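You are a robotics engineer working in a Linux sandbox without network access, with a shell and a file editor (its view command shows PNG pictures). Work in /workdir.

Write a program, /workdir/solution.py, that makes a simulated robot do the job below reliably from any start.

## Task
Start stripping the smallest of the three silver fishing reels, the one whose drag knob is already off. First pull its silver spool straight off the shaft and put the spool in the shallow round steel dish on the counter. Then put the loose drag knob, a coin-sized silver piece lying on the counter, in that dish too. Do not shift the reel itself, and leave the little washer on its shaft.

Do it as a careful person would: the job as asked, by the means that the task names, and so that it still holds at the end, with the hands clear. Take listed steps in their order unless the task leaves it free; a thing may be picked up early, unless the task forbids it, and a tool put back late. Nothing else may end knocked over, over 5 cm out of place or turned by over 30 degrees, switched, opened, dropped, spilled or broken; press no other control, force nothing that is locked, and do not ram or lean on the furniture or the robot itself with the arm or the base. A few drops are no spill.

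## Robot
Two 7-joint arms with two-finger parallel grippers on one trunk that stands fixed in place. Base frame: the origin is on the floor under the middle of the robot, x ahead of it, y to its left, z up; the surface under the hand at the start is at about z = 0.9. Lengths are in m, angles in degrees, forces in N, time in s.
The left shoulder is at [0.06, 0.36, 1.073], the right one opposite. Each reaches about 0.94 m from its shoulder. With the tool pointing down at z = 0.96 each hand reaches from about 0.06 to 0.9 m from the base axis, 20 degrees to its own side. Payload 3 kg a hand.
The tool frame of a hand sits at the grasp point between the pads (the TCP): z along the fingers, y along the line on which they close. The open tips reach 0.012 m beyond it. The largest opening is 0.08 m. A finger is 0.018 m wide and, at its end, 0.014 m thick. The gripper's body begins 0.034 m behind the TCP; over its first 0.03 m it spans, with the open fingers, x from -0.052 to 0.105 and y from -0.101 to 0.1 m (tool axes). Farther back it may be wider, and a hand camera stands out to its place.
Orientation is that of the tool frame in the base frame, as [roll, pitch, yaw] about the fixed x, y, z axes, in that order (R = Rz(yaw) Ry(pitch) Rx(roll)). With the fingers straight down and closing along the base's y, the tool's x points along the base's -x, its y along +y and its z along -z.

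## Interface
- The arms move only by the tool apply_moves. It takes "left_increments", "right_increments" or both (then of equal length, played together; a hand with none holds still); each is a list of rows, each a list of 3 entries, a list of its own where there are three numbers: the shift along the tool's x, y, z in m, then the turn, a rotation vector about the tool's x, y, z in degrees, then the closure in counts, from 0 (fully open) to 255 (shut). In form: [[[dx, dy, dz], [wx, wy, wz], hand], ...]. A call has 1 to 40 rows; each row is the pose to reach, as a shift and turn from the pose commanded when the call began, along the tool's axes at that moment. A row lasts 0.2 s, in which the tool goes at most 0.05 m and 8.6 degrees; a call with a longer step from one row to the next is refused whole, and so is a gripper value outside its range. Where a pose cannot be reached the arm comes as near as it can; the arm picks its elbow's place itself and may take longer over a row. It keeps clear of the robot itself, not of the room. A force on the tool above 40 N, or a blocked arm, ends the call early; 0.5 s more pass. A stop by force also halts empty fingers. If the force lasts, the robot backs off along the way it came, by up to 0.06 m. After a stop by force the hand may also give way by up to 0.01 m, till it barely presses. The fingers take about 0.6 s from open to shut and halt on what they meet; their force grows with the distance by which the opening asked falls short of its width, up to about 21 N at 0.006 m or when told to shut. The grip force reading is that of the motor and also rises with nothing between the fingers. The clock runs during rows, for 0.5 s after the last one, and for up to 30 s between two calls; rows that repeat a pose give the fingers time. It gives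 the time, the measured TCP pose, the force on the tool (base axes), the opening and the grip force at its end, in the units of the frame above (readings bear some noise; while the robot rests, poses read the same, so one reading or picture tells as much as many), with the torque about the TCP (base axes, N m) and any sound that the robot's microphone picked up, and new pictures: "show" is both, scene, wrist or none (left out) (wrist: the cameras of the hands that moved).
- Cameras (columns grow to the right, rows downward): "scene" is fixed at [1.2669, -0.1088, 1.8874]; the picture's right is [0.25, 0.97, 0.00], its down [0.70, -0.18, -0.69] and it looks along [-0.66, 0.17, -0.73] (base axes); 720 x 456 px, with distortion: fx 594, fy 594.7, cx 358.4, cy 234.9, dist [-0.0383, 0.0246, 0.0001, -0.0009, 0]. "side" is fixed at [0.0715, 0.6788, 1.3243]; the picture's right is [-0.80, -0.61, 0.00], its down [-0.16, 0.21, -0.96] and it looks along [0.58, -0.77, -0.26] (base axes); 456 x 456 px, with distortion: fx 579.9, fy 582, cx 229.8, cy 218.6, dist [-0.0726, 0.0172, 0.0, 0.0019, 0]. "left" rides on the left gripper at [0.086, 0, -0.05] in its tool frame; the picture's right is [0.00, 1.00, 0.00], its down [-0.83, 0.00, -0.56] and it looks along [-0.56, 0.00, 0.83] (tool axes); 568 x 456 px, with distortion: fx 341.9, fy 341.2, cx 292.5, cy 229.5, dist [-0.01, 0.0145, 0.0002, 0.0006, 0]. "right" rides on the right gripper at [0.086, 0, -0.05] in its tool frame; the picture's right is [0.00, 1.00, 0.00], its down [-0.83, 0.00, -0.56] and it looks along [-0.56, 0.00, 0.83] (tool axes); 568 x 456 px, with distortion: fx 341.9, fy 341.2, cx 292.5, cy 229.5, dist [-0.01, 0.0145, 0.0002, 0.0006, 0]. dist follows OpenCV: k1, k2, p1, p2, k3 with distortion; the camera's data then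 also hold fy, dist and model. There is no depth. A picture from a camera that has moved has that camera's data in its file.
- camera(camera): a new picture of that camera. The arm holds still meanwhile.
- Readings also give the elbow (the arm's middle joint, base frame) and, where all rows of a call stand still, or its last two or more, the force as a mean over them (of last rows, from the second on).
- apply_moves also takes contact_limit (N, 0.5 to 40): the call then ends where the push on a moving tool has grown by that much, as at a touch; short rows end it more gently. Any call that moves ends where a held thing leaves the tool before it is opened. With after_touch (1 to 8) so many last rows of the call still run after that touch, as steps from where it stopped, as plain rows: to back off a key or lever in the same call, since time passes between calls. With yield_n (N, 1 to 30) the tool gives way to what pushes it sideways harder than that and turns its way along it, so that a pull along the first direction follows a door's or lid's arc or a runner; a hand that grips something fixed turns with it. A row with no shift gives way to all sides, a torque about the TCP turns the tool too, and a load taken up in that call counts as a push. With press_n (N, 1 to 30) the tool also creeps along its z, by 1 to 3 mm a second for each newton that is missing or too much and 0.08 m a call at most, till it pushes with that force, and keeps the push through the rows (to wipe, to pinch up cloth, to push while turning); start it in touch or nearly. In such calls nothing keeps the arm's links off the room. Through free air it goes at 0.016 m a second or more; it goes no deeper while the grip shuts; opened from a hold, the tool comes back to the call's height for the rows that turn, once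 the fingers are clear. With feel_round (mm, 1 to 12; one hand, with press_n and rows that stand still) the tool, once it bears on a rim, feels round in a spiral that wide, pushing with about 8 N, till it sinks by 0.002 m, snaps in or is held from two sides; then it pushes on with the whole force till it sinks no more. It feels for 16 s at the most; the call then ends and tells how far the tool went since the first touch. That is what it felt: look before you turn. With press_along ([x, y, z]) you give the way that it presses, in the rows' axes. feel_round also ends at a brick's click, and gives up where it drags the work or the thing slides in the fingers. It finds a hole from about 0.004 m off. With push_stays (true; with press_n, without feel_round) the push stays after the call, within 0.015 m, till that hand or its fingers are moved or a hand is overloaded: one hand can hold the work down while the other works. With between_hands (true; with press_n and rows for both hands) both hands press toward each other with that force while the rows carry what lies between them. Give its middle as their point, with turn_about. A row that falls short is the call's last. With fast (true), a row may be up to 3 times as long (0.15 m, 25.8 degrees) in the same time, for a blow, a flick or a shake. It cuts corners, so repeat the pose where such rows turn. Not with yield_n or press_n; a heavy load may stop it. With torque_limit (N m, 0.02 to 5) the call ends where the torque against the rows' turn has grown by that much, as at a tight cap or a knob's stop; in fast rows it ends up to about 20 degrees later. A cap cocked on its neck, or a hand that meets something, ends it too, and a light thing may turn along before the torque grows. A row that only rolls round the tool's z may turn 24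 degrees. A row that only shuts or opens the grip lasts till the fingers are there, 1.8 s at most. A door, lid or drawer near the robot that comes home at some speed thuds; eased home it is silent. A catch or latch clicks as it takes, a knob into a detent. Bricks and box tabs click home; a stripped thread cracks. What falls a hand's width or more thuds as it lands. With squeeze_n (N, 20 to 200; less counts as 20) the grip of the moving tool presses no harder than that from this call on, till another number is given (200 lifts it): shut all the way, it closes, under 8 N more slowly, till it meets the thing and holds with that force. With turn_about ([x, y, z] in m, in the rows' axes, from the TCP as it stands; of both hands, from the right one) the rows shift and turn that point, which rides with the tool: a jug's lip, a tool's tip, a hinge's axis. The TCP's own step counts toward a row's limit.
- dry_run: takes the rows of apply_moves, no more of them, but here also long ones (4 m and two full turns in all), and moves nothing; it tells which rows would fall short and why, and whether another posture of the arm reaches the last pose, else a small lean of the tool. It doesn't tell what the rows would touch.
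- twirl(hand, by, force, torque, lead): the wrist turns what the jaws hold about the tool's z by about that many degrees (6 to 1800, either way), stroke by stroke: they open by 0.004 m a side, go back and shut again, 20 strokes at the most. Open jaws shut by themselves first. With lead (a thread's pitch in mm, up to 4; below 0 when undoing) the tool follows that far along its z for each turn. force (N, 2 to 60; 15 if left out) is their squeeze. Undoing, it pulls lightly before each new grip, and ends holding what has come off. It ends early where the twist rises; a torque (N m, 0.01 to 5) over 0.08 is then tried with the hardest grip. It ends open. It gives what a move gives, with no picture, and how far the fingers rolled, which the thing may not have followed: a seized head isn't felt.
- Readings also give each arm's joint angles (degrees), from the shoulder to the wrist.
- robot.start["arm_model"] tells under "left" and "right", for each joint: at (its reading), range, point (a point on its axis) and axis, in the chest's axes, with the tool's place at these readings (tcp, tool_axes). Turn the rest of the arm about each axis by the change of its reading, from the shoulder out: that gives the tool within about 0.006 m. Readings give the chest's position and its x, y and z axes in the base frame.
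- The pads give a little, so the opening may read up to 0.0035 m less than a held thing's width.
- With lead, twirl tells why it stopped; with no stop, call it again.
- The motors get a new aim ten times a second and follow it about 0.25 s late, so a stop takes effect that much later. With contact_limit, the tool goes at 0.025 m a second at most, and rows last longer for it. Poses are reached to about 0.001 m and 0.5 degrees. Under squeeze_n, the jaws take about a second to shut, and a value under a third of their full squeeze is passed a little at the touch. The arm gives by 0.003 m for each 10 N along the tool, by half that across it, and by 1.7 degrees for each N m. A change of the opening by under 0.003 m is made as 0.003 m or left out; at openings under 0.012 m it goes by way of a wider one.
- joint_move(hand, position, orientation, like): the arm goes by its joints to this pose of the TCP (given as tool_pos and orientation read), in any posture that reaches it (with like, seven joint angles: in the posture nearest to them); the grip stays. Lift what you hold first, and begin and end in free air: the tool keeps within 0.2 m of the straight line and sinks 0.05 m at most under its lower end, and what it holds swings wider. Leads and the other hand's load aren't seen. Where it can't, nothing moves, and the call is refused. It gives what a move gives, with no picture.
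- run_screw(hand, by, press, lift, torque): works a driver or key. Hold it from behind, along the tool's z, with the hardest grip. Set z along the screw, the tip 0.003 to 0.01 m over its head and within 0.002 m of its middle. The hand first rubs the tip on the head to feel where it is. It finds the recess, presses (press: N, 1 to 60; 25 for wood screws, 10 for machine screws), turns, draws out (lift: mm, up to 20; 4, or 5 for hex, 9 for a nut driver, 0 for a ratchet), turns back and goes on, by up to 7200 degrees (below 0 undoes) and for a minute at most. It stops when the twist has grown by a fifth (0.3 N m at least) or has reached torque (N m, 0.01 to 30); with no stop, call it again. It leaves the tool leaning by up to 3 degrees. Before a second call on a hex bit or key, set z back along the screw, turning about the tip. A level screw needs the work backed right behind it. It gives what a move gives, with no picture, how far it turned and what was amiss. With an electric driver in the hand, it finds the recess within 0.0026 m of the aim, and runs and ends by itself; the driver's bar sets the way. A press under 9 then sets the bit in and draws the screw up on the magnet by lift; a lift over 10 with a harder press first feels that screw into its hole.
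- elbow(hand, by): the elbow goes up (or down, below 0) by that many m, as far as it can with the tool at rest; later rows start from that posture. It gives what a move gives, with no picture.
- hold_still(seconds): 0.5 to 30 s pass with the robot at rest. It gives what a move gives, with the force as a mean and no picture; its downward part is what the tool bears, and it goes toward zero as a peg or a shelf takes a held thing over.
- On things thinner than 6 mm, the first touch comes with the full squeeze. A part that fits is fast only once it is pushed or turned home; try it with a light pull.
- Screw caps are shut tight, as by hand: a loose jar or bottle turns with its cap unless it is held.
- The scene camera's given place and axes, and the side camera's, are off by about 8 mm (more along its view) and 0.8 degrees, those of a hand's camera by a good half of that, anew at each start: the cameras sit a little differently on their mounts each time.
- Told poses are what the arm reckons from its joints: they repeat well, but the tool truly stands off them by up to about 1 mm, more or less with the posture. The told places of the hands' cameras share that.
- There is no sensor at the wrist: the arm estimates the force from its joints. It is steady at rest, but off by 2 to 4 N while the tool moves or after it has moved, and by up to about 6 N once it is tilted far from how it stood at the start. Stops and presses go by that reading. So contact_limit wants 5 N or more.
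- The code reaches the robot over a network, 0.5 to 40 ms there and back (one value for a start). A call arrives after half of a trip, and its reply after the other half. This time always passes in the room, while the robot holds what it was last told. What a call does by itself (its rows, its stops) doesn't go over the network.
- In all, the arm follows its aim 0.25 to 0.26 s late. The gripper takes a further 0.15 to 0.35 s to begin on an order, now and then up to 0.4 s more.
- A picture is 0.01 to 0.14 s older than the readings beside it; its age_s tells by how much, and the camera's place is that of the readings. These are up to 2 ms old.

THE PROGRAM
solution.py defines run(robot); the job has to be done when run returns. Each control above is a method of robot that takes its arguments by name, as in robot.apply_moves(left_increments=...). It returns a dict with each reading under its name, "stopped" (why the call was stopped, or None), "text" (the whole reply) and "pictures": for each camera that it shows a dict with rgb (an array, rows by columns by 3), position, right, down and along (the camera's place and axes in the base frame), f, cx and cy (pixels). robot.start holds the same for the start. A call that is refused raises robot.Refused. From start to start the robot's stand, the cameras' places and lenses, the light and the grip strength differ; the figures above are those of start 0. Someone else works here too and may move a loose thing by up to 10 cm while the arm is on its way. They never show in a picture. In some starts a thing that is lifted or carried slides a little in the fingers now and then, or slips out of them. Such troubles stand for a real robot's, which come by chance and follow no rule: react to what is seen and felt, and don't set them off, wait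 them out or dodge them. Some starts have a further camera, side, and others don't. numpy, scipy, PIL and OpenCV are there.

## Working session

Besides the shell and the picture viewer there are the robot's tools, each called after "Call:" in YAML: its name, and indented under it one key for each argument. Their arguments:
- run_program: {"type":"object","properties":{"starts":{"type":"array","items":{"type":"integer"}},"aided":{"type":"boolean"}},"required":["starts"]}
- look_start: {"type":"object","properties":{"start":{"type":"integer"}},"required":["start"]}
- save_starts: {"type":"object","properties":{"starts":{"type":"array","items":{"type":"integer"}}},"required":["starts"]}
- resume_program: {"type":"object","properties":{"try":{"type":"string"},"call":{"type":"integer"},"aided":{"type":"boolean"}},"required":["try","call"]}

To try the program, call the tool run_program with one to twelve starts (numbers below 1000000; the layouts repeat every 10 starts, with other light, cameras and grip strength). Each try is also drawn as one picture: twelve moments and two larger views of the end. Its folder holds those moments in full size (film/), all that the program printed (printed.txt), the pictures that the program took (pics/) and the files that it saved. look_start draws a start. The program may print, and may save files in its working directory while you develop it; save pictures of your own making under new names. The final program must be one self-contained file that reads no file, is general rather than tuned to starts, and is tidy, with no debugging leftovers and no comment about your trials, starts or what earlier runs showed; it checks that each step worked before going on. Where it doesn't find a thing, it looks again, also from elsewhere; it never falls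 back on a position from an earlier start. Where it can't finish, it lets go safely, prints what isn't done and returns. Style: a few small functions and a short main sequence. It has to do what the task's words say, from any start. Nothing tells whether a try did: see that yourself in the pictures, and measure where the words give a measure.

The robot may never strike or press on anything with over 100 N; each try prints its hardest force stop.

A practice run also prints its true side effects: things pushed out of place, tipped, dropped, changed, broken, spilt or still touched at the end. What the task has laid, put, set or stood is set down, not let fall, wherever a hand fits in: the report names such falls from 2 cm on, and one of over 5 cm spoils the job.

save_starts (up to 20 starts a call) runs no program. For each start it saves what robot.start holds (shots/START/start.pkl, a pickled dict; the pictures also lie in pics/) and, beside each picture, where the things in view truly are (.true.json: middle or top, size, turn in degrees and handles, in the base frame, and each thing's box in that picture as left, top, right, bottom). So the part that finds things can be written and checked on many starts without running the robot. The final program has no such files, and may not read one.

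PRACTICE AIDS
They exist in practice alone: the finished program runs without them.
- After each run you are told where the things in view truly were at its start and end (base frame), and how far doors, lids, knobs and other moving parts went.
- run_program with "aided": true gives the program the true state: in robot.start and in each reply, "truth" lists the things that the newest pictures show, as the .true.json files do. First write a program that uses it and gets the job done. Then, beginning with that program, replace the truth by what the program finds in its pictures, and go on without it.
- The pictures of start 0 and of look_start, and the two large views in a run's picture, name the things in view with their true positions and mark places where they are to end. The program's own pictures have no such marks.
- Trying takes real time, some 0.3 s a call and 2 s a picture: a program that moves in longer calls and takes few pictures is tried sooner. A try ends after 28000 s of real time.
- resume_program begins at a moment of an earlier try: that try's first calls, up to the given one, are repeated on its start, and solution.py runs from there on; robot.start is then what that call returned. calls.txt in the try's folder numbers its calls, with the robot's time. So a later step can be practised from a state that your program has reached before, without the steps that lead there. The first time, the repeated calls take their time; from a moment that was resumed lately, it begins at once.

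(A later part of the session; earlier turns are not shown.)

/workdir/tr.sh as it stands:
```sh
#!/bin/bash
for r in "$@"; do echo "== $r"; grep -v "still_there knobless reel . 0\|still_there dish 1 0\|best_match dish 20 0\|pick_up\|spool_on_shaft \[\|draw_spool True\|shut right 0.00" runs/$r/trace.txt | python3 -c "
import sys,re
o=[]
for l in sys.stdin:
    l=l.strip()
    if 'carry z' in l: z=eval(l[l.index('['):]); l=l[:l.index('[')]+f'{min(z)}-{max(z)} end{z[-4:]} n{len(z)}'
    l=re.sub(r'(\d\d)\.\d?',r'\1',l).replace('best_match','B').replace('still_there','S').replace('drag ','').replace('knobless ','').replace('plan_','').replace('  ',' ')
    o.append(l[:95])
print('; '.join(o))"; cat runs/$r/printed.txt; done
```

Call:
run_program:
  starts: [4,0,3]
  aided: true

```text
start 4: the program ran to its end; ended at 317 s after 221 calls; force stops 0; side effects: none; picture: runs/018_start4/film.png
truly, at the start (base frame, m): small silver reel middle [0.694, 0.114, 0.938], turned -103.0 degrees; small silver reel spool middle [0.722, 0.131, 0.962], turned -103.0 degrees; parts dish middle [0.473, -0.05, 0.911], turned -90.0 degrees; small silver reel drag knob middle [0.757, 0.035, 0.906], turned -90.0 degrees; medium silver reel drag knob middle [0.773, -0.131, 0.99], turned -129.0 degrees; crumpled tissue middle [0.665, -0.222, 0.912], its own corners [[0.686, -0.151, 0.911], [0.731, -0.171, 0.914], [0.639, -0.288, 0.9], [0.619, -0.294, 0.91]], 20% lying open; medium silver reel spool middle [0.766, -0.146, 0.97], turned -129.0 degrees; large silver reel bail middle [0.748, -0.29, 0.996], turned to -0.0 degrees (shut 0.0, open 118.0); medium silver reel rotor middle [0.761, -0.159, 0.953], turned to -0.0 degrees (shut 0.0, open 360.0); large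 silver reel drag knob middle [0.777, -0.266, 1.005], turned -115.0 degrees; medium silver reel bail middle [0.788, -0.158, 0.979], turned to -0.0 degrees (shut 0.0, open 118.0); bronze reel bail middle [0.701, 0.398, 1.0], turned to -0.0 degrees (shut 0.0, open 118.0); bronze reel drag knob middle [0.678, 0.428, 1.002], turned -93.0 degrees; medium silver reel middle [0.73, -0.149, 0.943], turned -129.0 degrees; bronze reel spool middle [0.682, 0.41, 0.98], turned -93.0 degrees; large silver reel spool middle [0.775, -0.285, 0.982], turned -115.0 degrees
truly, at the end (base frame, m): small silver reel middle [0.693, 0.113, 0.938], turned -104.0 degrees; small silver reel spool middle [0.72, 0.156, 0.967], turned -96.0 degrees; parts dish middle [0.473, -0.05, 0.911], turned -90.0 degrees; small silver reel drag knob middle [0.757, 0.035, 0.906], turned -90.0 degrees; bronze reel drag knob middle [0.678, 0.428, 1.002], turned -93.0 degrees; bronze reel spool middle [0.682, 0.41, 0.98], turned -93.0 degrees; bronze reel bail middle [0.701, 0.398, 1.0], turned to -0.0 degrees (shut 0.0, open 118.0); bronze reel rotor middle [0.686, 0.394, 0.96], turned to -0.0 degrees (shut 0.0, open 360.0); bronze reel middle [0.648, 0.382, 0.949], turned -93.0 degrees; bronze reel anti-reverse switch middle [0.714, 0.378, 0.944], turned to -22.0 degrees (shut -22.0, open 22.0); bronze reel crank middle [0.688, 0.417, 0.917], turned to -0.0 degrees (shut 0.0, open 360.0); large silver reel bail middle [0.748, -0.29, 0.996], turned to -0.0 degrees (shut 0.0, open 118.0); bronze reel grip middle [0.691, 0.471, 0.917], turned to 0.0 degrees (shut 0.0, open 360.0); crumpled tissue middle [0.665, -0.222, 0.912], its own corners [[0.686, -0.151, 0.911], [0.731, -0.171, 0.914], [0.639, -0.288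, 0.9], [0.619, -0.294, 0.91]], 20% lying open; pen middle [0.71, -0.41, 0.904], turned -145.0 degrees; large silver reel drag knob middle [0.777, -0.266, 1.005], turned -115.0 degrees
truly, parts that move: large silver reel bail turns from 0 (shut) to 118 (open) degrees: -0 at the start, -0 to -0 on the way, -0 at the end; medium silver reel rotor turns from 0 (shut) to 360 (open) degrees: -0 at the start, -0 to -0 on the way, -0 at the end; medium silver reel bail turns from 0 (shut) to 118 (open) degrees: -0 at the start, -0 to -0 on the way, -0 at the end; bronze reel bail turns from 0 (shut) to 118 (open) degrees: -0 at the start, -0 to -0 on the way, -0 at the end; bronze reel rotor turns from 0 (shut) to 360 (open) degrees: -0 at the start, -0 to -0 on the way, -0 at the end; bronze reel anti-reverse switch turns from -22 (shut) to 22 (open) degrees: -22 at the start, -22 to -22 on the way, -22 at the end; bronze reel crank turns from 0 (shut) to 360 (open) degrees: -0 at the start, -0 to -0 on the way, -0 at the end; bronze reel grip turns from 0 (shut) to 360 (open) degrees: 0 at the start, 0 to 0 on the way, 0 at the end
Not done: the spool was not found. Not seen in the dish: spool and drag knob.

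start 0: the program ran to its end; ended at 314 s after 216 calls; force stops 0; side effects: reel small was pushed out of place; picture: runs/018_start0/film.png
truly, at the start (base frame, m): small silver reel middle [0.644, 0.064, 0.938], turned -103.0 degrees; small silver reel spool middle [0.672, 0.08, 0.962], turned -103.0 degrees; parts dish middle [0.423, -0.1, 0.911], turned -90.0 degrees; small silver reel drag knob middle [0.707, -0.015, 0.906], turned -90.0 degrees; large silver reel drag knob middle [0.727, -0.316, 1.005], turned -115.0 degrees; medium silver reel drag knob middle [0.723, -0.181, 0.99], turned -129.0 degrees; large silver reel bail middle [0.698, -0.34, 0.996], turned to -0.0 degrees (shut 0.0, open 118.0); medium silver reel bail middle [0.738, -0.208, 0.979], turned to -0.0 degrees (shut 0.0, open 118.0); medium silver reel spool middle [0.716, -0.196, 0.97], turned -129.0 degrees; large silver reel spool middle [0.725, -0.335, 0.982], turned -115.0 degrees; bronze reel bail middle [0.651, 0.348, 1.0], turned to -0.0 degrees (shut 0.0, open 118.0); bronze reel drag knob middle [0.628, 0.377, 1.002], turned -93.0 degrees; medium silver reel rotor middle [0.711, -0.209, 0.953], turned to -0.0 degrees (shut 0.0, open 360.0); bronze reel spool middle [0.632, 0.359, 0.98], turned -93.0 degrees; medium silver reel anti-reverse switch middle [0.722, -0.235, 0.939], turned to -22.0 degrees (shut -22.0, open 22.0); large silver reel rotor middle [0.723, -0.352, 0.962], turned to 0.0 degrees (shut 0.0, open 360.0)
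truly, at the end (base frame, m): small silver reel middle [0.578, 0.103, 0.938], turned -134.0 degrees; small silver reel spool middle [0.613, 0.127, 0.965], turned -91.0 degrees; parts dish middle [0.423, -0.1, 0.911], turned -90.0 degrees; small silver reel drag knob middle [0.707, -0.015, 0.906], turned -90.0 degrees; bronze reel drag knob middle [0.628, 0.377, 1.002], turned -93.0 degrees; bronze reel spool middle [0.632, 0.359, 0.98], turned -93.0 degrees; bronze reel bail middle [0.651, 0.348, 1.0], turned to -0.0 degrees (shut 0.0, open 118.0); bronze reel rotor middle [0.636, 0.344, 0.96], turned to -0.0 degrees (shut 0.0, open 360.0); large silver reel bail middle [0.698, -0.34, 0.996], turned to -0.0 degrees (shut 0.0, open 118.0); bronze reel middle [0.598, 0.332, 0.949], turned -93.0 degrees; bronze reel anti-reverse switch middle [0.664, 0.327, 0.944], turned to -22.0 degrees (shut -22.0, open 22.0); bronze reel crank middle [0.638, 0.366, 0.917], turned to -0.0 degrees (shut 0.0, open 360.0); bronze reel grip middle [0.641, 0.421, 0.917], turned to 0.0 degrees (shut 0.0, open 360.0); large silver reel drag knob middle [0.727, -0.316, 1.005], turned -115.0 degrees; crumpled tissue middle [0.615, -0.273, 0.912], its own corners [[0.636, -0.202, 0.911], [0.681, -0.221, 0.914], [0.589, -0.338, 0.9], [0.569, -0.344, 0.91]], 20% lying open; large silver reel spool middle [0.725, -0.335, 0.982], turned -115.0 degrees
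truly, parts that move: large silver reel bail turns from 0 (shut) to 118 (open) degrees: -0 at the start, -0 to -0 on the way, -0 at the end; medium silver reel bail turns from 0 (shut) to 118 (open) degrees: -0 at the start, -0 to -0 on the way, -0 at the end; bronze reel bail turns from 0 (shut) to 118 (open) degrees: -0 at the start, -0 to -0 on the way, -0 at the end; medium silver reel rotor turns from 0 (shut) to 360 (open) degrees: -0 at the start, -0 to -0 on the way, -0 at the end; medium silver reel anti-reverse switch turns from -22 (shut) to 22 (open) degrees: -22 at the start, -22 to -22 on the way, -22 at the end; large silver reel rotor turns from 0 (shut) to 360 (open) degrees: 0 at the start, 0 to 0 on the way, 0 at the end; bronze reel rotor turns from 0 (shut) to 360 (open) degrees: -0 at the start, -0 to -0 on the way, -0 at the end; bronze reel anti-reverse switch turns from -22 (shut) to 22 (open) degrees: -22 at the start, -22 to -22 on the way, -22 at the end
Not done: the spool was not found. Not seen in the dish: spool and drag knob.

start 3: the program ran to its end; ended at 405 s after 288 calls; force stops 0; side effects: none; picture: runs/018_start3/film.png
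truly, at the start (base frame, m): small silver reel middle [0.644, 0.064, 0.938], turned -103.0 degrees; small silver reel spool middle [0.672, 0.081, 0.962], turned -103.0 degrees; parts dish middle [0.423, -0.1, 0.911], turned -90.0 degrees; small silver reel drag knob middle [0.707, -0.015, 0.906], turned -90.0 degrees; bronze reel bail middle [0.651, 0.348, 1.0], turned to -0.0 degrees (shut 0.0, open 118.0); bronze reel drag knob middle [0.628, 0.378, 1.002], turned -93.0 degrees; bronze reel spool middle [0.632, 0.36, 0.98], turned -93.0 degrees; bronze reel rotor middle [0.636, 0.344, 0.96], turned to -0.0 degrees (shut 0.0, open 360.0); bronze reel anti-reverse switch middle [0.664, 0.328, 0.944], turned to -22.0 degrees (shut -22.0, open 22.0); bronze reel middle [0.598, 0.332, 0.949], turned -93.0 degrees; bronze reel crank middle [0.638, 0.367, 0.917], turned to -0.0 degrees (shut 0.0, open 360.0); small silver reel bail middle [0.691, 0.093, 0.959], turned to -0.0 degrees (shut 0.0, open 118.0); bronze reel grip middle [0.641, 0.421, 0.917], turned to 0.0 degrees (shut 0.0, open 360.0); small silver reel grip middle [0.687, 0.127, 0.913], turned to 0.0 degrees (shut 0.0, open 360.0); small silver reel rotor middle [0.673, 0.068, 0.946], turned to -0.0 degrees (shut 0.0, open 360.0); small silver reel crank middle [0.678, 0.085, 0.913], turned to -0.0 degrees (shut 0.0, open 360.0)
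truly, at the end (base frame, m): small silver reel middle [0.642, 0.063, 0.938], turned -105.0 degrees; small silver reel spool middle [0.441, -0.09, 0.923], turned -149.0 degrees; parts dish middle [0.424, -0.099, 0.911], turned -90.0 degrees; small silver reel drag knob middle [0.403, -0.111, 0.91], turned -60.0 degrees; bronze reel drag knob middle [0.628, 0.378, 1.002], turned -93.0 degrees; bronze reel spool middle [0.632, 0.36, 0.98], turned -93.0 degrees; bronze reel bail middle [0.651, 0.348, 1.0], turned to -0.0 degrees (shut 0.0, open 118.0); bronze reel rotor middle [0.636, 0.344, 0.96], turned to -0.0 degrees (shut 0.0, open 360.0); large silver reel bail middle [0.698, -0.34, 0.996], turned to -0.0 degrees (shut 0.0, open 118.0); bronze reel middle [0.598, 0.332, 0.949], turned -93.0 degrees; bronze reel anti-reverse switch middle [0.664, 0.328, 0.944], turned to -22.0 degrees (shut -22.0, open 22.0); bronze reel crank middle [0.638, 0.367, 0.917], turned to -0.0 degrees (shut 0.0, open 360.0); bronze reel grip middle [0.641, 0.421, 0.917], turned to 0.0 degrees (shut 0.0, open 360.0); large silver reel drag knob middle [0.727, -0.316, 1.005], turned -115.0 degrees; crumpled tissue middle [0.615, -0.272, 0.912], its own corners [[0.636, -0.201, 0.911], [0.681, -0.221, 0.914], [0.589, -0.338, 0.9], [0.569, -0.344, 0.91]], 20% lying open; large silver reel spool middle [0.725, -0.335, 0.982], turned -115.0 degrees
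truly, parts that move: bronze reel bail turns from 0 (shut) to 118 (open) degrees: -0 at the start, -0 to -0 on the way, -0 at the end; bronze reel rotor turns from 0 (shut) to 360 (open) degrees: -0 at the start, -0 to -0 on the way, -0 at the end; bronze reel anti-reverse switch turns from -22 (shut) to 22 (open) degrees: -22 at the start, -22 to -22 on the way, -22 at the end; bronze reel crank turns from 0 (shut) to 360 (open) degrees: -0 at the start, -0 to -0 on the way, -0 at the end; small silver reel bail turns from 0 (shut) to 118 (open) degrees: -0 at the start, -0 to -0 on the way, -0 at the end; bronze reel grip turns from 0 (shut) to 360 (open) degrees: 0 at the start, 0 to 0 on the way, 0 at the end; small silver reel grip turns from 0 (shut) to 360 (open) degrees: 0 at the start, -11.7 to 6 on the way, -10.6 at the end; small silver reel rotor turns from 0 (shut) to 360 (open) degrees: -0 at the start, -3.3 to -0 on the way, -3.3 at the end
```

```bash
cd /workdir; ./tr.sh 018_start4 018_start0 018_start3
```

```text
== 018_start4
48 B reel 20 0.44@[721 131 961]az94; 92 shut left 0.0429 [719 135 968]y77; 95 STOP stopped in row 14 (left hand): the held thing left the tool; the comma [ 716 168 1003]y; 98 draw_spool False; 100 spool_on_shaft None; 154 B spool 20 None; 223 B spool 20 None; 289 B spool 20 None
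Not done: the spool was not found. Not seen in the dish: spool and drag knob.
== 018_start0
48 B reel 20 0.45@[670 80 960]az94; 92 shut left 0.0432 [670 85 966]y78; 104 STOP stopped in row 7 (left hand): the held thing left the tool; the comman [558 130 994]y4; 104 short left [558 130 994]y43 [530 135 991 ]y33; 150 B spool 20 None; 219 B spool 20 None; 288 B spool 20 None
Not done: the spool was not found. Not seen in the dish: spool and drag knob.
== 018_start3
50 B reel 20 0.45@[671 80 960]az94; 96 shut left 0.0428 [669 84 966]y78; 109 set_down [441 -89 930]y33; 112 carry z 955-955 end[955, 955, 955, 955] n14; 112 S dish 1 None 0.41@[422 -99 899]z1; 112 B dish 1 0.41@[422 -99 899]z1; 118 touch [442 -89 931]y33; 169 B spool 20 0.53@[440 -90 921]z1; 169 B knob 20 0.61@[707 -15 898]z1; 169 grasp right w27 80 0; 206 S knob 3 0.39@[707 -15 901]z1; 211 touch [707 -14 912]y80; 211 S knob 1 None 0.24@[713 -17 899]z1; 265 B spool 20 0.53@[441 -89 921]z1; 265 B knob 20 0.65@[765 -12 899]z1; 265 grasp right w27 0.0 12; 303 S knob 3 0.55@[765 -12 899]z1; 308 touch [768 -11 914]y-0; 308 S knob 1 0.26@[763 -10 899]z1; 310 shut right 0.0258 [768 -11 914]y-0; 310 set_down [ 405 -109 916]y30; 316 carry z 941-969 end[945, 945, 941, 941] n25; 321 touch [ 406 -109 917]y30; 372 B spool 20 0.51@[441 -90 921]z1; 372 B knob 20 0.64@[ 403 -111 899]z1
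```

```bash
cd /workdir && ls && wc -l src/* && cat src/e_bench.py
```

```text
base.py
coll.py
dev.py
devlog.py
exp1.py
exp2.py
exp3.py
exp4.py
fing.py
geo.py
ld.py
main_a1.py
main_x1.py
main_x2.py
main_x3.py
main_x4.py
main_x5.py
main_x6.py
main_x7.py
mk.sh
mont.py
pics
runs
s1.py
s2.py
shots
solution.py
src
start0
summ.py
t1.py
t2.py
t3.py
tr.sh
u1.py
u10.py
u11.py
u2.py
u3.py
u4.py
u5.py
u6.py
u7.py
u8.py
u9.py
v
vis.py
w1.py
w10.py
w2.py
w3.py
w4.py
w5.py
w6.py
w7.py
w8.py
w9.py
x0.npy
x3.npy
z1.py
  183 src/a_views.py
  144 src/b_models.py
   83 src/c_relief.py
  114 src/d_arm.py
  370 src/e_bench.py
  894 total


# ---------------------------------------------------------------- the counter as a whole

class Bench:
    """The two arms, and what they last saw of the counter."""

    def __init__(self, robot):
        self.arms = [Arm(robot, "left"), Arm(robot, "right")]
        self.floor = COUNTER
        self.surveys = 0
        self.views = self.tops = self.dish = None
        self.contents = {}

    def survey(self):
        """Picture the whole counter with both hands, from other sides each time. True if the dish shows."""
        for arm in self.arms:
            arm.park()
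            arm.jaws(OPEN)
        self.views = [view for arm in self.arms for view in self.sweep(arm, yaw=(0, 30, 60)[self.surveys % 3])]
        self.surveys += 1
        self.tops = relief(self.views)
        dish = best_match(self.views, DISH, spots_round(), self.floor)
        if dish:
            self.dish, self.contents = self.grounded(dish), {}
        return bool(dish)

    def sweep(self, arm, yaw):
        views = []
        for x, y in zip(itertools.cycle((0.55, 0.66, 0.48, 0.60, 0.40)), np.linspace(0.38, 0.02, 10)):
            arm.move(upright([x, y * arm.sign, COUNTER + 0.29], -yaw * arm.sign, -12))
            views.append(arm.look())
        arm.park()
        if not self.surveys:
            arm.eye = eye_from_features(views, arm.eye)
        return views

    def spot(self, thing):
        """A thing in the last survey, or None. A tall one must show in the relief as well."""
        top = max(rest.top for rest in thing.rests) * MM
        if top > 0.03:
            spots = spots_under(self.tops, self.floor + top - 5 * MM)
        else:
            spots = spots_like_disc(self.views, thing.rests[0].radius - 1, self.floor + 7 * MM)
        return best_match(self.views, thing, spots, self.floor)

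    def first_outside(self, things):
        """Survey, and return the first of the things that is not in the dish with its match, or None."""
        for _ in range(3):
            missing = DISH
            for thing in things if self.survey() else ():
                missing, found = thing, self.spot(thing)
                if not found:
                    break
                if apart(found.pose.at, self.dish.pose.at) > DISH_FLOOR_RADIUS + (8 - found.rest.radius) * MM:
                    return thing, found
                self.contents[thing.name] = found
            if len(self.contents) == len(things):
                return None
        raise GiveUp(f"the {missing.name} was not found")

    def grounded(self, found):
        """The same match, standing exactly on the counter."""
        at = np.append(found.pose.at[:2], self.floor + found.rest.height * MM)
        return found._replace(pose=Pose(at, found.pose.axes))

    def forget(self, point, radius):
        """Clear the relief round a point."""
        self.tops = self.tops[apart(self.tops, point) > radius]

    def obstacles(self):
        """Points that the hands keep off. The dish mirrors too much for the relief, so its shape stands in."""
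        tops = self.tops[(self.tops[:, 2] > self.floor + 6 * MM) & (apart(self.tops, self.dish.pose.at) > 0.075)]
        return np.vstack([tops, self.dish.pose.at + DISH_WALL, *map(bulk, self.contents.values())])

    def dish_is_at(self, found):
        """Take note of where the dish now is. True if that is where it was."""
        shift = (found.pose.at - self.dish.pose.at) * [1, 1, 0]
        self.forget(self.dish.pose.at, 0.075)
        self.dish = found._replace(pose=shifted(self.dish.pose, shift))
        self.contents = {name: c._replace(pose=shifted(c.pose, shift)) for name, c in self.contents.items()}
        return np.linalg.norm(shift) < 4 * MM


def still_there(views, thing, found, share=0.8):
    """The thing matched anew, if it shows where it was with this share of its least score; else None."""
    again = refine(views, found.rest, found.pose)
    stayed = apart(again.pose.at, found.pose.at) < 5 * MM
    return again if stayed and again.score >= share * thing.least_score else None


# ---------------------------------------------------------------- pulling the spool

def facing_spool(reel, height, x=0, y=0):
    """The pulling hand, in line with the shaft at this height (mm) over the spool's middle."""
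    return Pose(placed(np.array([x, y, height]) * MM, reel), reel.axes @ frame(-Z, Y))


def at_foot(reel, back):
    """The steadying hand, this far (mm) short of pinching the reel's foot plate."""
    axes = reel.axes @ turn(X, -5) @ frame(-Y, Z)
    return Pose(placed(np.array([71.5, 0, -13]) * MM, reel) - (8 + back) * MM * axes[:, 2], axes)


def cast_roles(bench, reel):
    """The arm that pulls and the arm that steadies the reel."""
    for puller, holder in (bench.arms, bench.arms[::-1]):
        if (puller.reaches(facing_spool(reel, 120), facing_spool(reel, 7))
                and holder.reaches(at_foot(reel, 80), at_foot(reel, 0))):
            return puller, holder
    raise GiveUp("the hands do not reach the reel")


def steady_reel(puller, holder, reel):
    """Pinch the foot plate, so that the pull doesn't lift the reel. Returns the reel, or None if that failed."""
    puller.jaws(56 * MM)
    holder.jaws(24 * MM)
    views = puller.looks_from(facing_spool(reel.pose, 120, y=-50), facing_spool(reel.pose, 90, x=40),
                              facing_spool(reel.pose, 90, x=-30))
    reel = still_there(views, REEL, reel)
    reel = reel and still_there(views + holder.looks_from(at_foot(reel.pose, 80)), REEL, reel)
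    if not reel:
        return None
    if (holder.move(at_foot(reel.pose, 25)) and holder.creep(at_foot(reel.pose, 0))
            and still_there([puller.look()], REEL, reel) and holder.shut_on(2.5 * MM)):
        return reel
    let_reel_go(holder)
    return None


def let_reel_go(holder):
    holder.jaws(20 * MM)
    holder.move(shifted(holder.pose, -0.07 * holder.pose.axes[:, 2]), pace=0.02)
    holder.park()


def take_hold_of_reel(bench):
    """Find the reel and steady it. Returns the pulling arm, the steadying arm and the reel."""
    for _ in range(4):
        _, reel = bench.first_outside([REEL])
        puller, holder = cast_roles(bench, reel.pose)
        reel = steady_reel(puller, holder, reel)
        if reel:
            bench.floor = reel.pose.at[2] - reel.rest.height * MM
            bench.dish = bench.grounded(bench.dish)
            bench.tops = np.vstack([bench.tops, placed(reel.rest.outline[:, 0], reel.pose)])
            return puller, holder, reel.pose
    raise GiveUp("the reel could not be steadied")


def spool_on_shaft(puller, reel):
    """The spool's pose, seated or part way up the shaft; None if it is not on the shaft."""
    views = puller.looks_from(facing_spool(reel, 90, x=-30), facing_spool(reel, 70, x=15), from_above=False)
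    places = reel.at + np.outer(np.arange(0, 30) * MM, reel.axes[:, 2])
    place = places[agreement(views, FACE, places, reel.axes, 1.2 * MM).argmax()]
    found = refine(views, SPOOL.rests[0]._replace(outline=FACE), Pose(place, reel.axes))
    return found.pose if found.score >= REEL.least_score else None


def draw_spool(puller, spool):
    """Take the spool by its lip and skirt, with one finger inside the bail, and draw it along the shaft."""
    if puller.move(facing_spool(spool, 45)) and puller.creep(facing_spool(spool, 26)):
        puller.jaws(49 * MM)
        if puller.creep(facing_spool(spool, 7)) and puller.shut_on(43 * MM):
            puller.load = Load(np.array([[-23, -23, -13], [23, 23, 27]]) * MM, 27 * MM * Z, -Z)
            if puller.creep(facing_spool(spool, 57), limit=20) and puller.load:
                return True
    puller.load = None
    puller.jaws(49 * MM)
    puller.move(facing_spool(spool, 70), pace=0.01)
    return False


def pull_spool(bench):
    """Take the spool off the reel. Returns the arm that pulled; its hand is empty if the spool got away."""
    puller, holder, reel = take_hold_of_reel(bench)
    try:
        for _ in range(4):
            spool = spool_on_shaft(puller, reel)
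            if spool is None or draw_spool(puller, spool):
                break
        else:
            raise GiveUp("the spool does not come off the shaft")
    finally:
        let_reel_go(holder)
    if puller.load:
        aside = placed(np.array([140, 0, 65]) * MM, reel)
        puller.move(Pose(aside, frame(-Z, puller.pose.axes[:, 0] - X)), pace=0.025)
    return puller


# ---------------------------------------------------------------- picking up

def grasp_pose(found, grip, yaw, lean):
    """The hand's pose for a grip. A leaning hand works with the lower corners of its fingertips."""
    tips = found.pose.at + (found.pose.axes @ found.rest.axes.T @ grip.tips - found.rest.height * Z) * MM
    axes = upright(tips, yaw, lean).axes
    return Pose(tips - axes @ [6 * MM * np.sign(lean), 0, 12 * MM], axes)


def grasp_yaws(found, grip):
    """The hand's yaws for a grip, as far as the wrist turns."""
    x, y, _ = found.pose.axes @ found.rest.axes.T @ X
    yaws = (np.degrees(np.arctan2(y, x)) + np.add.outer(grip.bearings, [90, 270]).ravel() + 180) % 360 - 180
    return yaws[yaws < 135]


def plan_grasp(bench, found):
    """The arm, grip, yaw and lean that take a thing with the most room to spare; or None."""
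    points, choices = bench.obstacles(), []
    for grip in found.rest.grips:
        boxes = np.concatenate([finger_boxes((grip.width + 12) * MM), HAND])
        for yaw, lean in itertools.product(grasp_yaws(found, grip), (0, 12, -12, -25)):
            pose = grasp_pose(found, grip, yaw, lean)
            cost = crowding(pose, boxes, points) + abs(lean) / 40 + abs(yaw) / 600
            for arm in bench.arms:
                stretch = 0.3 * apart(pose.at, 0.36 * arm.sign * Y) + 0.05 * (yaw * arm.sign > 0)
                choices.append((cost + stretch, arm, grip, yaw, lean))
    for _, arm, grip, yaw, lean in sorted(choices, key=lambda choice: choice[0]):
        pose = grasp_pose(found, grip, yaw, lean)
        if arm.reaches(raised(pose, ABOVE_ALL), shifted(pose, -5 * MM * Z)):
            return arm, grip, yaw, lean
    return None


def load_of(found, pose):
    """A resting thing as the load of a hand in this pose."""
    base = (found.pose.at - found.rest.height * MM * Z - pose.at) @ pose.axes
    corners = np.vstack([(bulk(found) - pose.at) @ pose.axes, base])
    return Load(np.array([corners.min(0), corners.max(0)]), base, Z @ pose.axes)


def pick_up(bench, thing, found):
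    """Pick a thing off the counter. Returns the arm that went for it; its hand is empty if that failed."""
    found = bench.grounded(found)
    bench.forget(found.pose.at, (found.rest.radius + 9) * MM)
    plan = plan_grasp(bench, found)
    if not plan:
        raise GiveUp(f"no hand reaches the {thing.name}")
    arm, grip, yaw, lean = plan
    arm.jaws((grip.width + 12) * MM)
    pose = grasp_pose(found, grip, yaw, lean)
    high = raised(pose, ABOVE_ALL - 0.03)
    found = still_there(arm.looks_from(shifted(high, -0.05 * X), high, shifted(pose, 0.05 * Z)), thing, found)
    if not found:
        return arm
    found = bench.grounded(found)
    pose = grasp_pose(found, grip, min(grasp_yaws(found, grip), key=lambda other: abs(other - yaw)), lean)
    (arm.creep if grip.tips[2] else arm.touch_down)(pose)
    if arm.pose.at[2] < pose.at[2] + 4 * MM and still_there([arm.look()], thing, found, share=0.6):
        if arm.shut_on(grip.width * MM):
            arm.load = load_of(found, pose)
        else:
            arm.jaws((grip.width + 12) * MM)
    return arm


# ---------------------------------------------------------------- carrying and setting down

def over_obstacles(corners, boxes, points):
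    """The way through the corners, each pose lifted as far as it needs to be. Near its end it may pass closer."""
    way = [corners[0]] + [pose for a, b in zip(corners, corners[1:]) for pose in between(a, b, 0.02)]
    lifts = []
    for pose in way:
        margin = min(2 * MM + 0.1 * apart(pose.at, way[-1].at), 8 * MM)
        lifts.append(next((lift for lift in np.arange(0, 0.15, 4 * MM)
                           if clearances(shifted(pose, lift * Z), boxes, points).min() > margin), 0.15))
    steps = np.arange(len(way))
    lifts = (lifts - 0.015 * (abs(steps[:, None] - steps) - 1).clip(0)).max(1)
    return [shifted(pose, lift * Z) for pose, lift in zip(way, lifts)]


def carry(bench, arm, goal):
    """Take the load to just over a pose by the lowest way, so that it would not fall far."""
    points, boxes = bench.obstacles(), np.concatenate([arm.boxes(), HAND])
    end = shifted(goal, 0.025 * Z)
    start = Pose(np.append(arm.pose.at[:2], end.at[2]), arm.pose.axes)
    detours = [[]] + [[shifted(end, turn(Z, bearing) @ X * 0.09)] for bearing in range(0, 360, 30)]
    ways = [over_obstacles([start, *detour, end], boxes, points) for detour in detours]
    return arm.move(*min(ways, key=lambda way: sum(pose.at[2] - end.at[2] + 0.015 for pose in way)), pace=0.03)


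def plan_set_down(bench, arm, spots, spins):
    """The pose that rests the load on one of the spots with room to open the hand, turned by a spin; or None."""
    points = bench.obstacles()
    boxes = np.concatenate([finger_boxes(arm.gap + RELEASE), HAND, [arm.load.box]])
    level = Rotation.align_vectors(Z, arm.pose.axes @ arm.load.up)[0].as_matrix() @ arm.pose.axes
    choices = []
    for spot, spin in itertools.product(spots, spins):
        axes = turn(Z, spin) @ level
        pose = Pose(spot - axes @ arm.load.base, axes)
        choices.append((crowding(pose, boxes, points) + abs(spin) / 600 + 3 * apart(spot, arm.pose.at), pose))
    return next((pose for _, pose in sorted(choices, key=lambda choice: choice[0])[:60]
                 if arm.reaches(shifted(pose, 0.03 * Z), pose)), None)


def spots_in_dish(bench):
    """Places on the dish's floor, off its middle so that two things fit."""
    radii = (24, 28, 32, 36) if bench.contents else (21,)
    return bench.dish.pose.at + DISH_FLOOR * Z + np.vstack([ring(radius, 0, count=12)[:, 0] for radius in radii])


def sight_dish(bench, arm):
    """The dish as the loaded hand sees it, from higher up if need be; or None."""
    spots = spots_round(bench.dish.pose.at, 0.13)
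    for rise in (0, 0.05, 0.07):
        if rise:
            arm.move(shifted(arm.pose, rise * Z), pace=0.02)
        views = [arm.look()]
        found = still_there(views, DISH, bench.dish, share=1.1) or best_match(views, DISH, spots, bench.floor)
        if found:
            return found
    return None


def passes_rim(bench, arm, goal):
    """Lower the load past the dish's rim in short steps. False once it touches or the dish is not seen in place."""
    return all(arm.creep(shifted(goal, height * MM * Z)) and still_there([arm.look()], DISH, bench.dish)
               for height in (19, 13))


def put_in_dish(bench, arm):
    """Carry the load to the dish, following it if it is moved; lower the load until it touches, and let go."""
    sightings = 0
    for _ in range(6):
        goal = arm.load and plan_set_down(bench, arm, spots_in_dish(bench), range(-90, 91, 15))
        dish = goal and carry(bench, arm, goal) and sight_dish(bench, arm)
        if not (dish and arm.load):
            break
        sightings = sightings + 1 if bench.dish_is_at(dish) else 0
        if sightings and (passes_rim(bench, arm, goal) or sightings > 1):
            arm.touch_down(goal)
            arm.release()
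    put_aside(bench, arm)


def put_aside(bench, arm):
    """Put whatever the hand still holds down on a free part of the counter."""
    if arm.load:
        spots = grid(np.arange(0.35, 0.7, 0.03), np.arange(-0.3, 0.3, 0.03), [bench.floor])
        goal = plan_set_down(bench, arm, spots[apart(spots, bench.dish.pose.at) > 0.12], [0])
        height = bench.floor - (arm.pose.axes @ arm.load.base)[2]
        arm.touch_down(goal if goal and carry(bench, arm, goal) else arm.pose._replace(at=np.append(arm.pose.at[:2], height)))
        arm.release()


# ---------------------------------------------------------------- the job

def fill_dish(bench, things, arm):
    """Get the things into the dish in their order; `arm` may hold the first. Each survey checks the last step."""
    for _ in range(12):
        put_in_dish(bench, arm)
        outside = bench.first_outside(things)
        if not outside:
            return
        arm = pick_up(bench, *outside)
    raise GiveUp("too many attempts failed")


def run(robot):
    bench = Bench(robot)
    try:
        fill_dish(bench, [SPOOL, KNOB], pull_spool(bench))
    except (GiveUp, robot.Refused) as trouble:
        for arm in bench.arms:
            put_aside(bench, arm)
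        missing = [thing.name for thing in (SPOOL, KNOB) if thing.name not in bench.contents]
        print(f"Not done: {trouble}. Not seen in the dish: {' and '.join(missing)}.")
    for arm in bench.arms:
        arm.park()
```

```bash
cd /workdir && cat src/d_arm.py && cat devlog.py && cat tr.sh mk.sh
```

```text
# ---------------------------------------------------------------- arms

# What a hand holds, in the tool frame: the box round it, the middle of its underside, and which way is up.
Load = namedtuple("Load", "box base up")
ABOVE_ALL = COUNTER + 0.19      # fingers at this height pass over everything on the counter
OPEN, RELEASE = 0.08, 0.009     # the widest opening, and how much wider a hand opens to let go


def upright(at, yaw=0.0, lean=0.0):
    """Fingers down; the camera on the robot's side at yaw 0; lean tips the fingers away from the camera."""
    return Pose(np.array(at, float), turn(Z, yaw) @ turn(Y, -lean) @ frame(-Z, -X))


def shifted(pose, by):
    return Pose(pose.at + by, pose.axes)


def raised(pose, height):
    return shifted(pose, max(height - pose.at[2], 0) * Z)


def angle(a, b):
    return np.degrees(Rotation.from_matrix(a.axes.T @ b.axes).magnitude())


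def between(a, b, pace):
    """Poses on the straight way from a to b, one for each row."""
    spin = Rotation.from_matrix(a.axes.T @ b.axes).as_rotvec(degrees=True)
    count = int(max(np.linalg.norm(b.at - a.at) / pace, angle(a, b) / 8)) + 1
    return [Pose(a.at + (b.at - a.at) * t, a.axes @ turn(spin, t)) for t in np.arange(1, count + 1) / count]


class Arm:
    def __init__(self, robot, side):
        self.robot, self.side = robot, side
        self.sign = 1 if side == "left" else -1
        self.closure, self.load = 0, None
        self.note(robot.start)
        self.eye = eye_from_pads(robot.start["pictures"][side], self.pose, self.gap)

    def note(self, reply):
        axes = Rotation.from_euler("xyz", reply[self.side + "_orientation"], degrees=True).as_matrix()
        self.pose = Pose(np.array(reply[self.side + "_tool_pos"]), axes)
        self.gap = reply[self.side + "_finger_gap"]
        if self.gap < 3 * MM or "left the tool" in (reply["stopped"] or ""):
            self.load = None

    def boxes(self):
        """Boxes round the fingers and what they hold."""
        return np.array([*finger_boxes(self.gap)] + ([self.load.box] if self.load else []))

    def look(self):
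        return View(self.robot.camera(camera=self.side)["pictures"][self.side], self.pose, self.eye, self.boxes())

    def rows(self, poses):
        at, axes = self.pose
        spins = [Rotation.from_matrix(axes.T @ pose.axes).as_rotvec(degrees=True) for pose in poses]
        return {self.side + "_increments": [[((pose.at - at) @ axes).tolist(), spin.tolist(), self.closure]
                                            for pose, spin in zip(poses, spins)]}

    def reaches(self, *poses):
        try:
            return "fall short" not in self.robot.dry_run(**self.rows(poses))["text"]
        except self.robot.Refused:
            return False

    def move(self, *poses, pace=0.04, **options):
        """Go straight from pose to pose. True if the hand got there and nothing stopped it."""
        way = [step for a, b in zip((self.pose,) + poses, poses) for step in between(a, b, pace)] + [poses[-1]]
        for i in range(0, len(way), 40):
            reply = self.robot.apply_moves(**self.rows(way[i:i + 40]), **options)
            self.note(reply)
            if reply["stopped"]:
                return False
        return np.linalg.norm(self.pose.at - poses[-1].at) < 5 * MM

    def creep(self, pose, limit=8):
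        """Go slowly, and stop at a touch."""
        return self.move(pose, pace=4 * MM, contact_limit=limit)

    def touch_down(self, pose):
        """Feel for the surface that the hand or its load should meet at this pose."""
        if self.pose.at[2] < pose.at[2] + 9 * MM or self.creep(shifted(pose, 8 * MM * Z)):
            self.move(shifted(pose, -7 * MM * Z), pace=2 * MM, contact_limit=6)

    def travel(self, pose):
        """Go up, across above everything, and down."""
        return self.move(raised(self.pose, ABOVE_ALL), raised(pose, ABOVE_ALL), pose)

    def looks_from(self, *poses, from_above=True):
        views = []
        for pose in poses:
            (self.travel if from_above and not views else self.move)(pose)
            views.append(self.look())
        return views

    def park(self):
        home = upright([0.45, 0.38 * self.sign, COUNTER + 0.3])
        return self.travel(home) or self.move(home)

    def jaws(self, opening):
        self.closure = round(255 * (1 - min(opening / OPEN, 1)))
        self.note(self.robot.apply_moves(**self.rows([self.pose])))

    def shut_on(self, width):
        """Shut the fingers. True if they hold something about this wide."""
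        self.jaws(0)
        return abs(self.gap - width) < min(4 * MM, 0.6 * width)

    def release(self):
        self.load = None
        self.jaws(self.gap + RELEASE)


import pickle, sys, time
LOG=[]; NOW=[0]
def _tag():
    names=[]; f=sys._getframe(2)
    while f: names.append(f.f_code.co_name); f=f.f_back
    if 'sweep' in names: return 'survey'
    return next(n for n in names if n not in ('looks_from','look','_look','w'))
def _look(self):
    r=self.robot.camera(camera=self.side); p=r['pictures'][self.side]
    LOG.append(dict(tag=_tag(),hand=self.side,pic=p,gap=self.gap,p=self.pose.at,R=self.pose.axes,all=r.get('truth'),boxes=self.boxes(),t=NOW[0]))
    return View(p,self.pose,self.eye,self.boxes())
Arm.look=_look
_note=Arm.note
def note(self,reply):
    had=self.load; _note(self,reply); NOW[0]=reply['time_s']
    if reply['stopped'] and 'as much as was asked' not in reply['stopped']: out('STOP',reply['stopped'][:70],fm(self.pose))
    elif reply['stopped']: out('touch',fm(self.pose))
    elif had and not self.load: out('lost',fm(self.pose))
Arm.note=note
TRACE=open('trace.txt','w')
def out(*a): print(f'{NOW[0]:.0f}',*a,file=TRACE,flush=True)
np.set_printoptions(suppress=True)
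def fm(x):
    if isinstance(x,Found): return f'{x.score:.2f}@{(x.pose.at*1e3).round(1)}'+(f'az{np.degrees(np.arctan2(x.pose.axes[1,2],x.pose.axes[0,2])):.0f}' if x.rest.directed else f'z{x.pose.axes[2,2]:.0f}')
    if isinstance(x,Pose): return f'{(x.at*1e3).round(1)}y{np.degrees(np.arctan2(-x.axes[1,0],-x.axes[0,0])):.0f}'
    if isinstance(x,Thing): return x.name
    if isinstance(x,Arm): return x.side
    if isinstance(x,Grip): return f'w{x.width}'
    if isinstance(x,tuple): return ' '.join(map(fm,x))
    return str(x)
def wrap(n):
    g=globals()[n]
    def w(*a,**k):
        r=g(*a,**k); extra=''
        if n=='still_there' and not r: extra=fm(refine(a[0],a[2].rest,a[2].pose))
        out(n,*[x.name for x in a if isinstance(x,Thing)],*([len(a[0])] if isinstance(a[0],list) else []),fm(r),extra); return r
    globals()[n]=w
for n in 'best_match still_there spool_on_shaft draw_spool plan_grasp plan_set_down pick_up'.split(): wrap(n)
_shut=Arm.shut_on
def shut(self,w):
    r=_shut(self,w); out('shut',self.side,self.gap,fm(self.pose)); return r
Arm.shut_on=shut
_move=Arm.move
def move(self,*poses,**k):
    r=_move(self,*poses,**k)
    if not r and 'contact_limit' not in k: out('short',self.side,fm(self.pose),fm(poses[-1]))
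    if len(poses)>4: out('carry z',[int(p.at[2]*1e3) for p in poses])
    return r
Arm.move=move
_run=run
def run(robot):
    if 'arm_model' in robot.start and robot.start['pictures']:
        for h in ('left','right'):
            s=robot.start; LOG.append(dict(tag='start',hand=h,pic=s['pictures'][h],gap=s[h+'_finger_gap'],p=np.array(s[h+'_tool_pos']),R=Rotation.from_euler('xyz',s[h+'_orientation'],degrees=True).as_matrix(),all=s.get('truth')))
    try: _run(robot)
    finally: pickle.dump(LOG,open('log.pkl','wb'))
#!/bin/bash
for r in "$@"; do echo "== $r"; grep -v "still_there knobless reel . 0\|still_there dish 1 0\|best_match dish 20 0\|pick_up\|spool_on_shaft \[\|draw_spool True\|shut right 0.00" runs/$r/trace.txt | python3 -c "
import sys,re
o=[]
for l in sys.stdin:
    l=l.strip()
    if 'carry z' in l: z=eval(l[l.index('['):]); l=l[:l.index('[')]+f'{min(z)}-{max(z)} end{z[-4:]} n{len(z)}'
    l=re.sub(r'(\d\d)\.\d?',r'\1',l).replace('best_match','B').replace('still_there','S').replace('drag ','').replace('knobless ','').replace('plan_','').replace('  ',' ')
    o.append(l[:95])
print('; '.join(o))"; cat runs/$r/printed.txt; done
#!/bin/bash
cd /workdir; cat src/[a-e]_*.py "$@" > solution.py; python3 -c "import solution" ; rm -f trace.txt
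```

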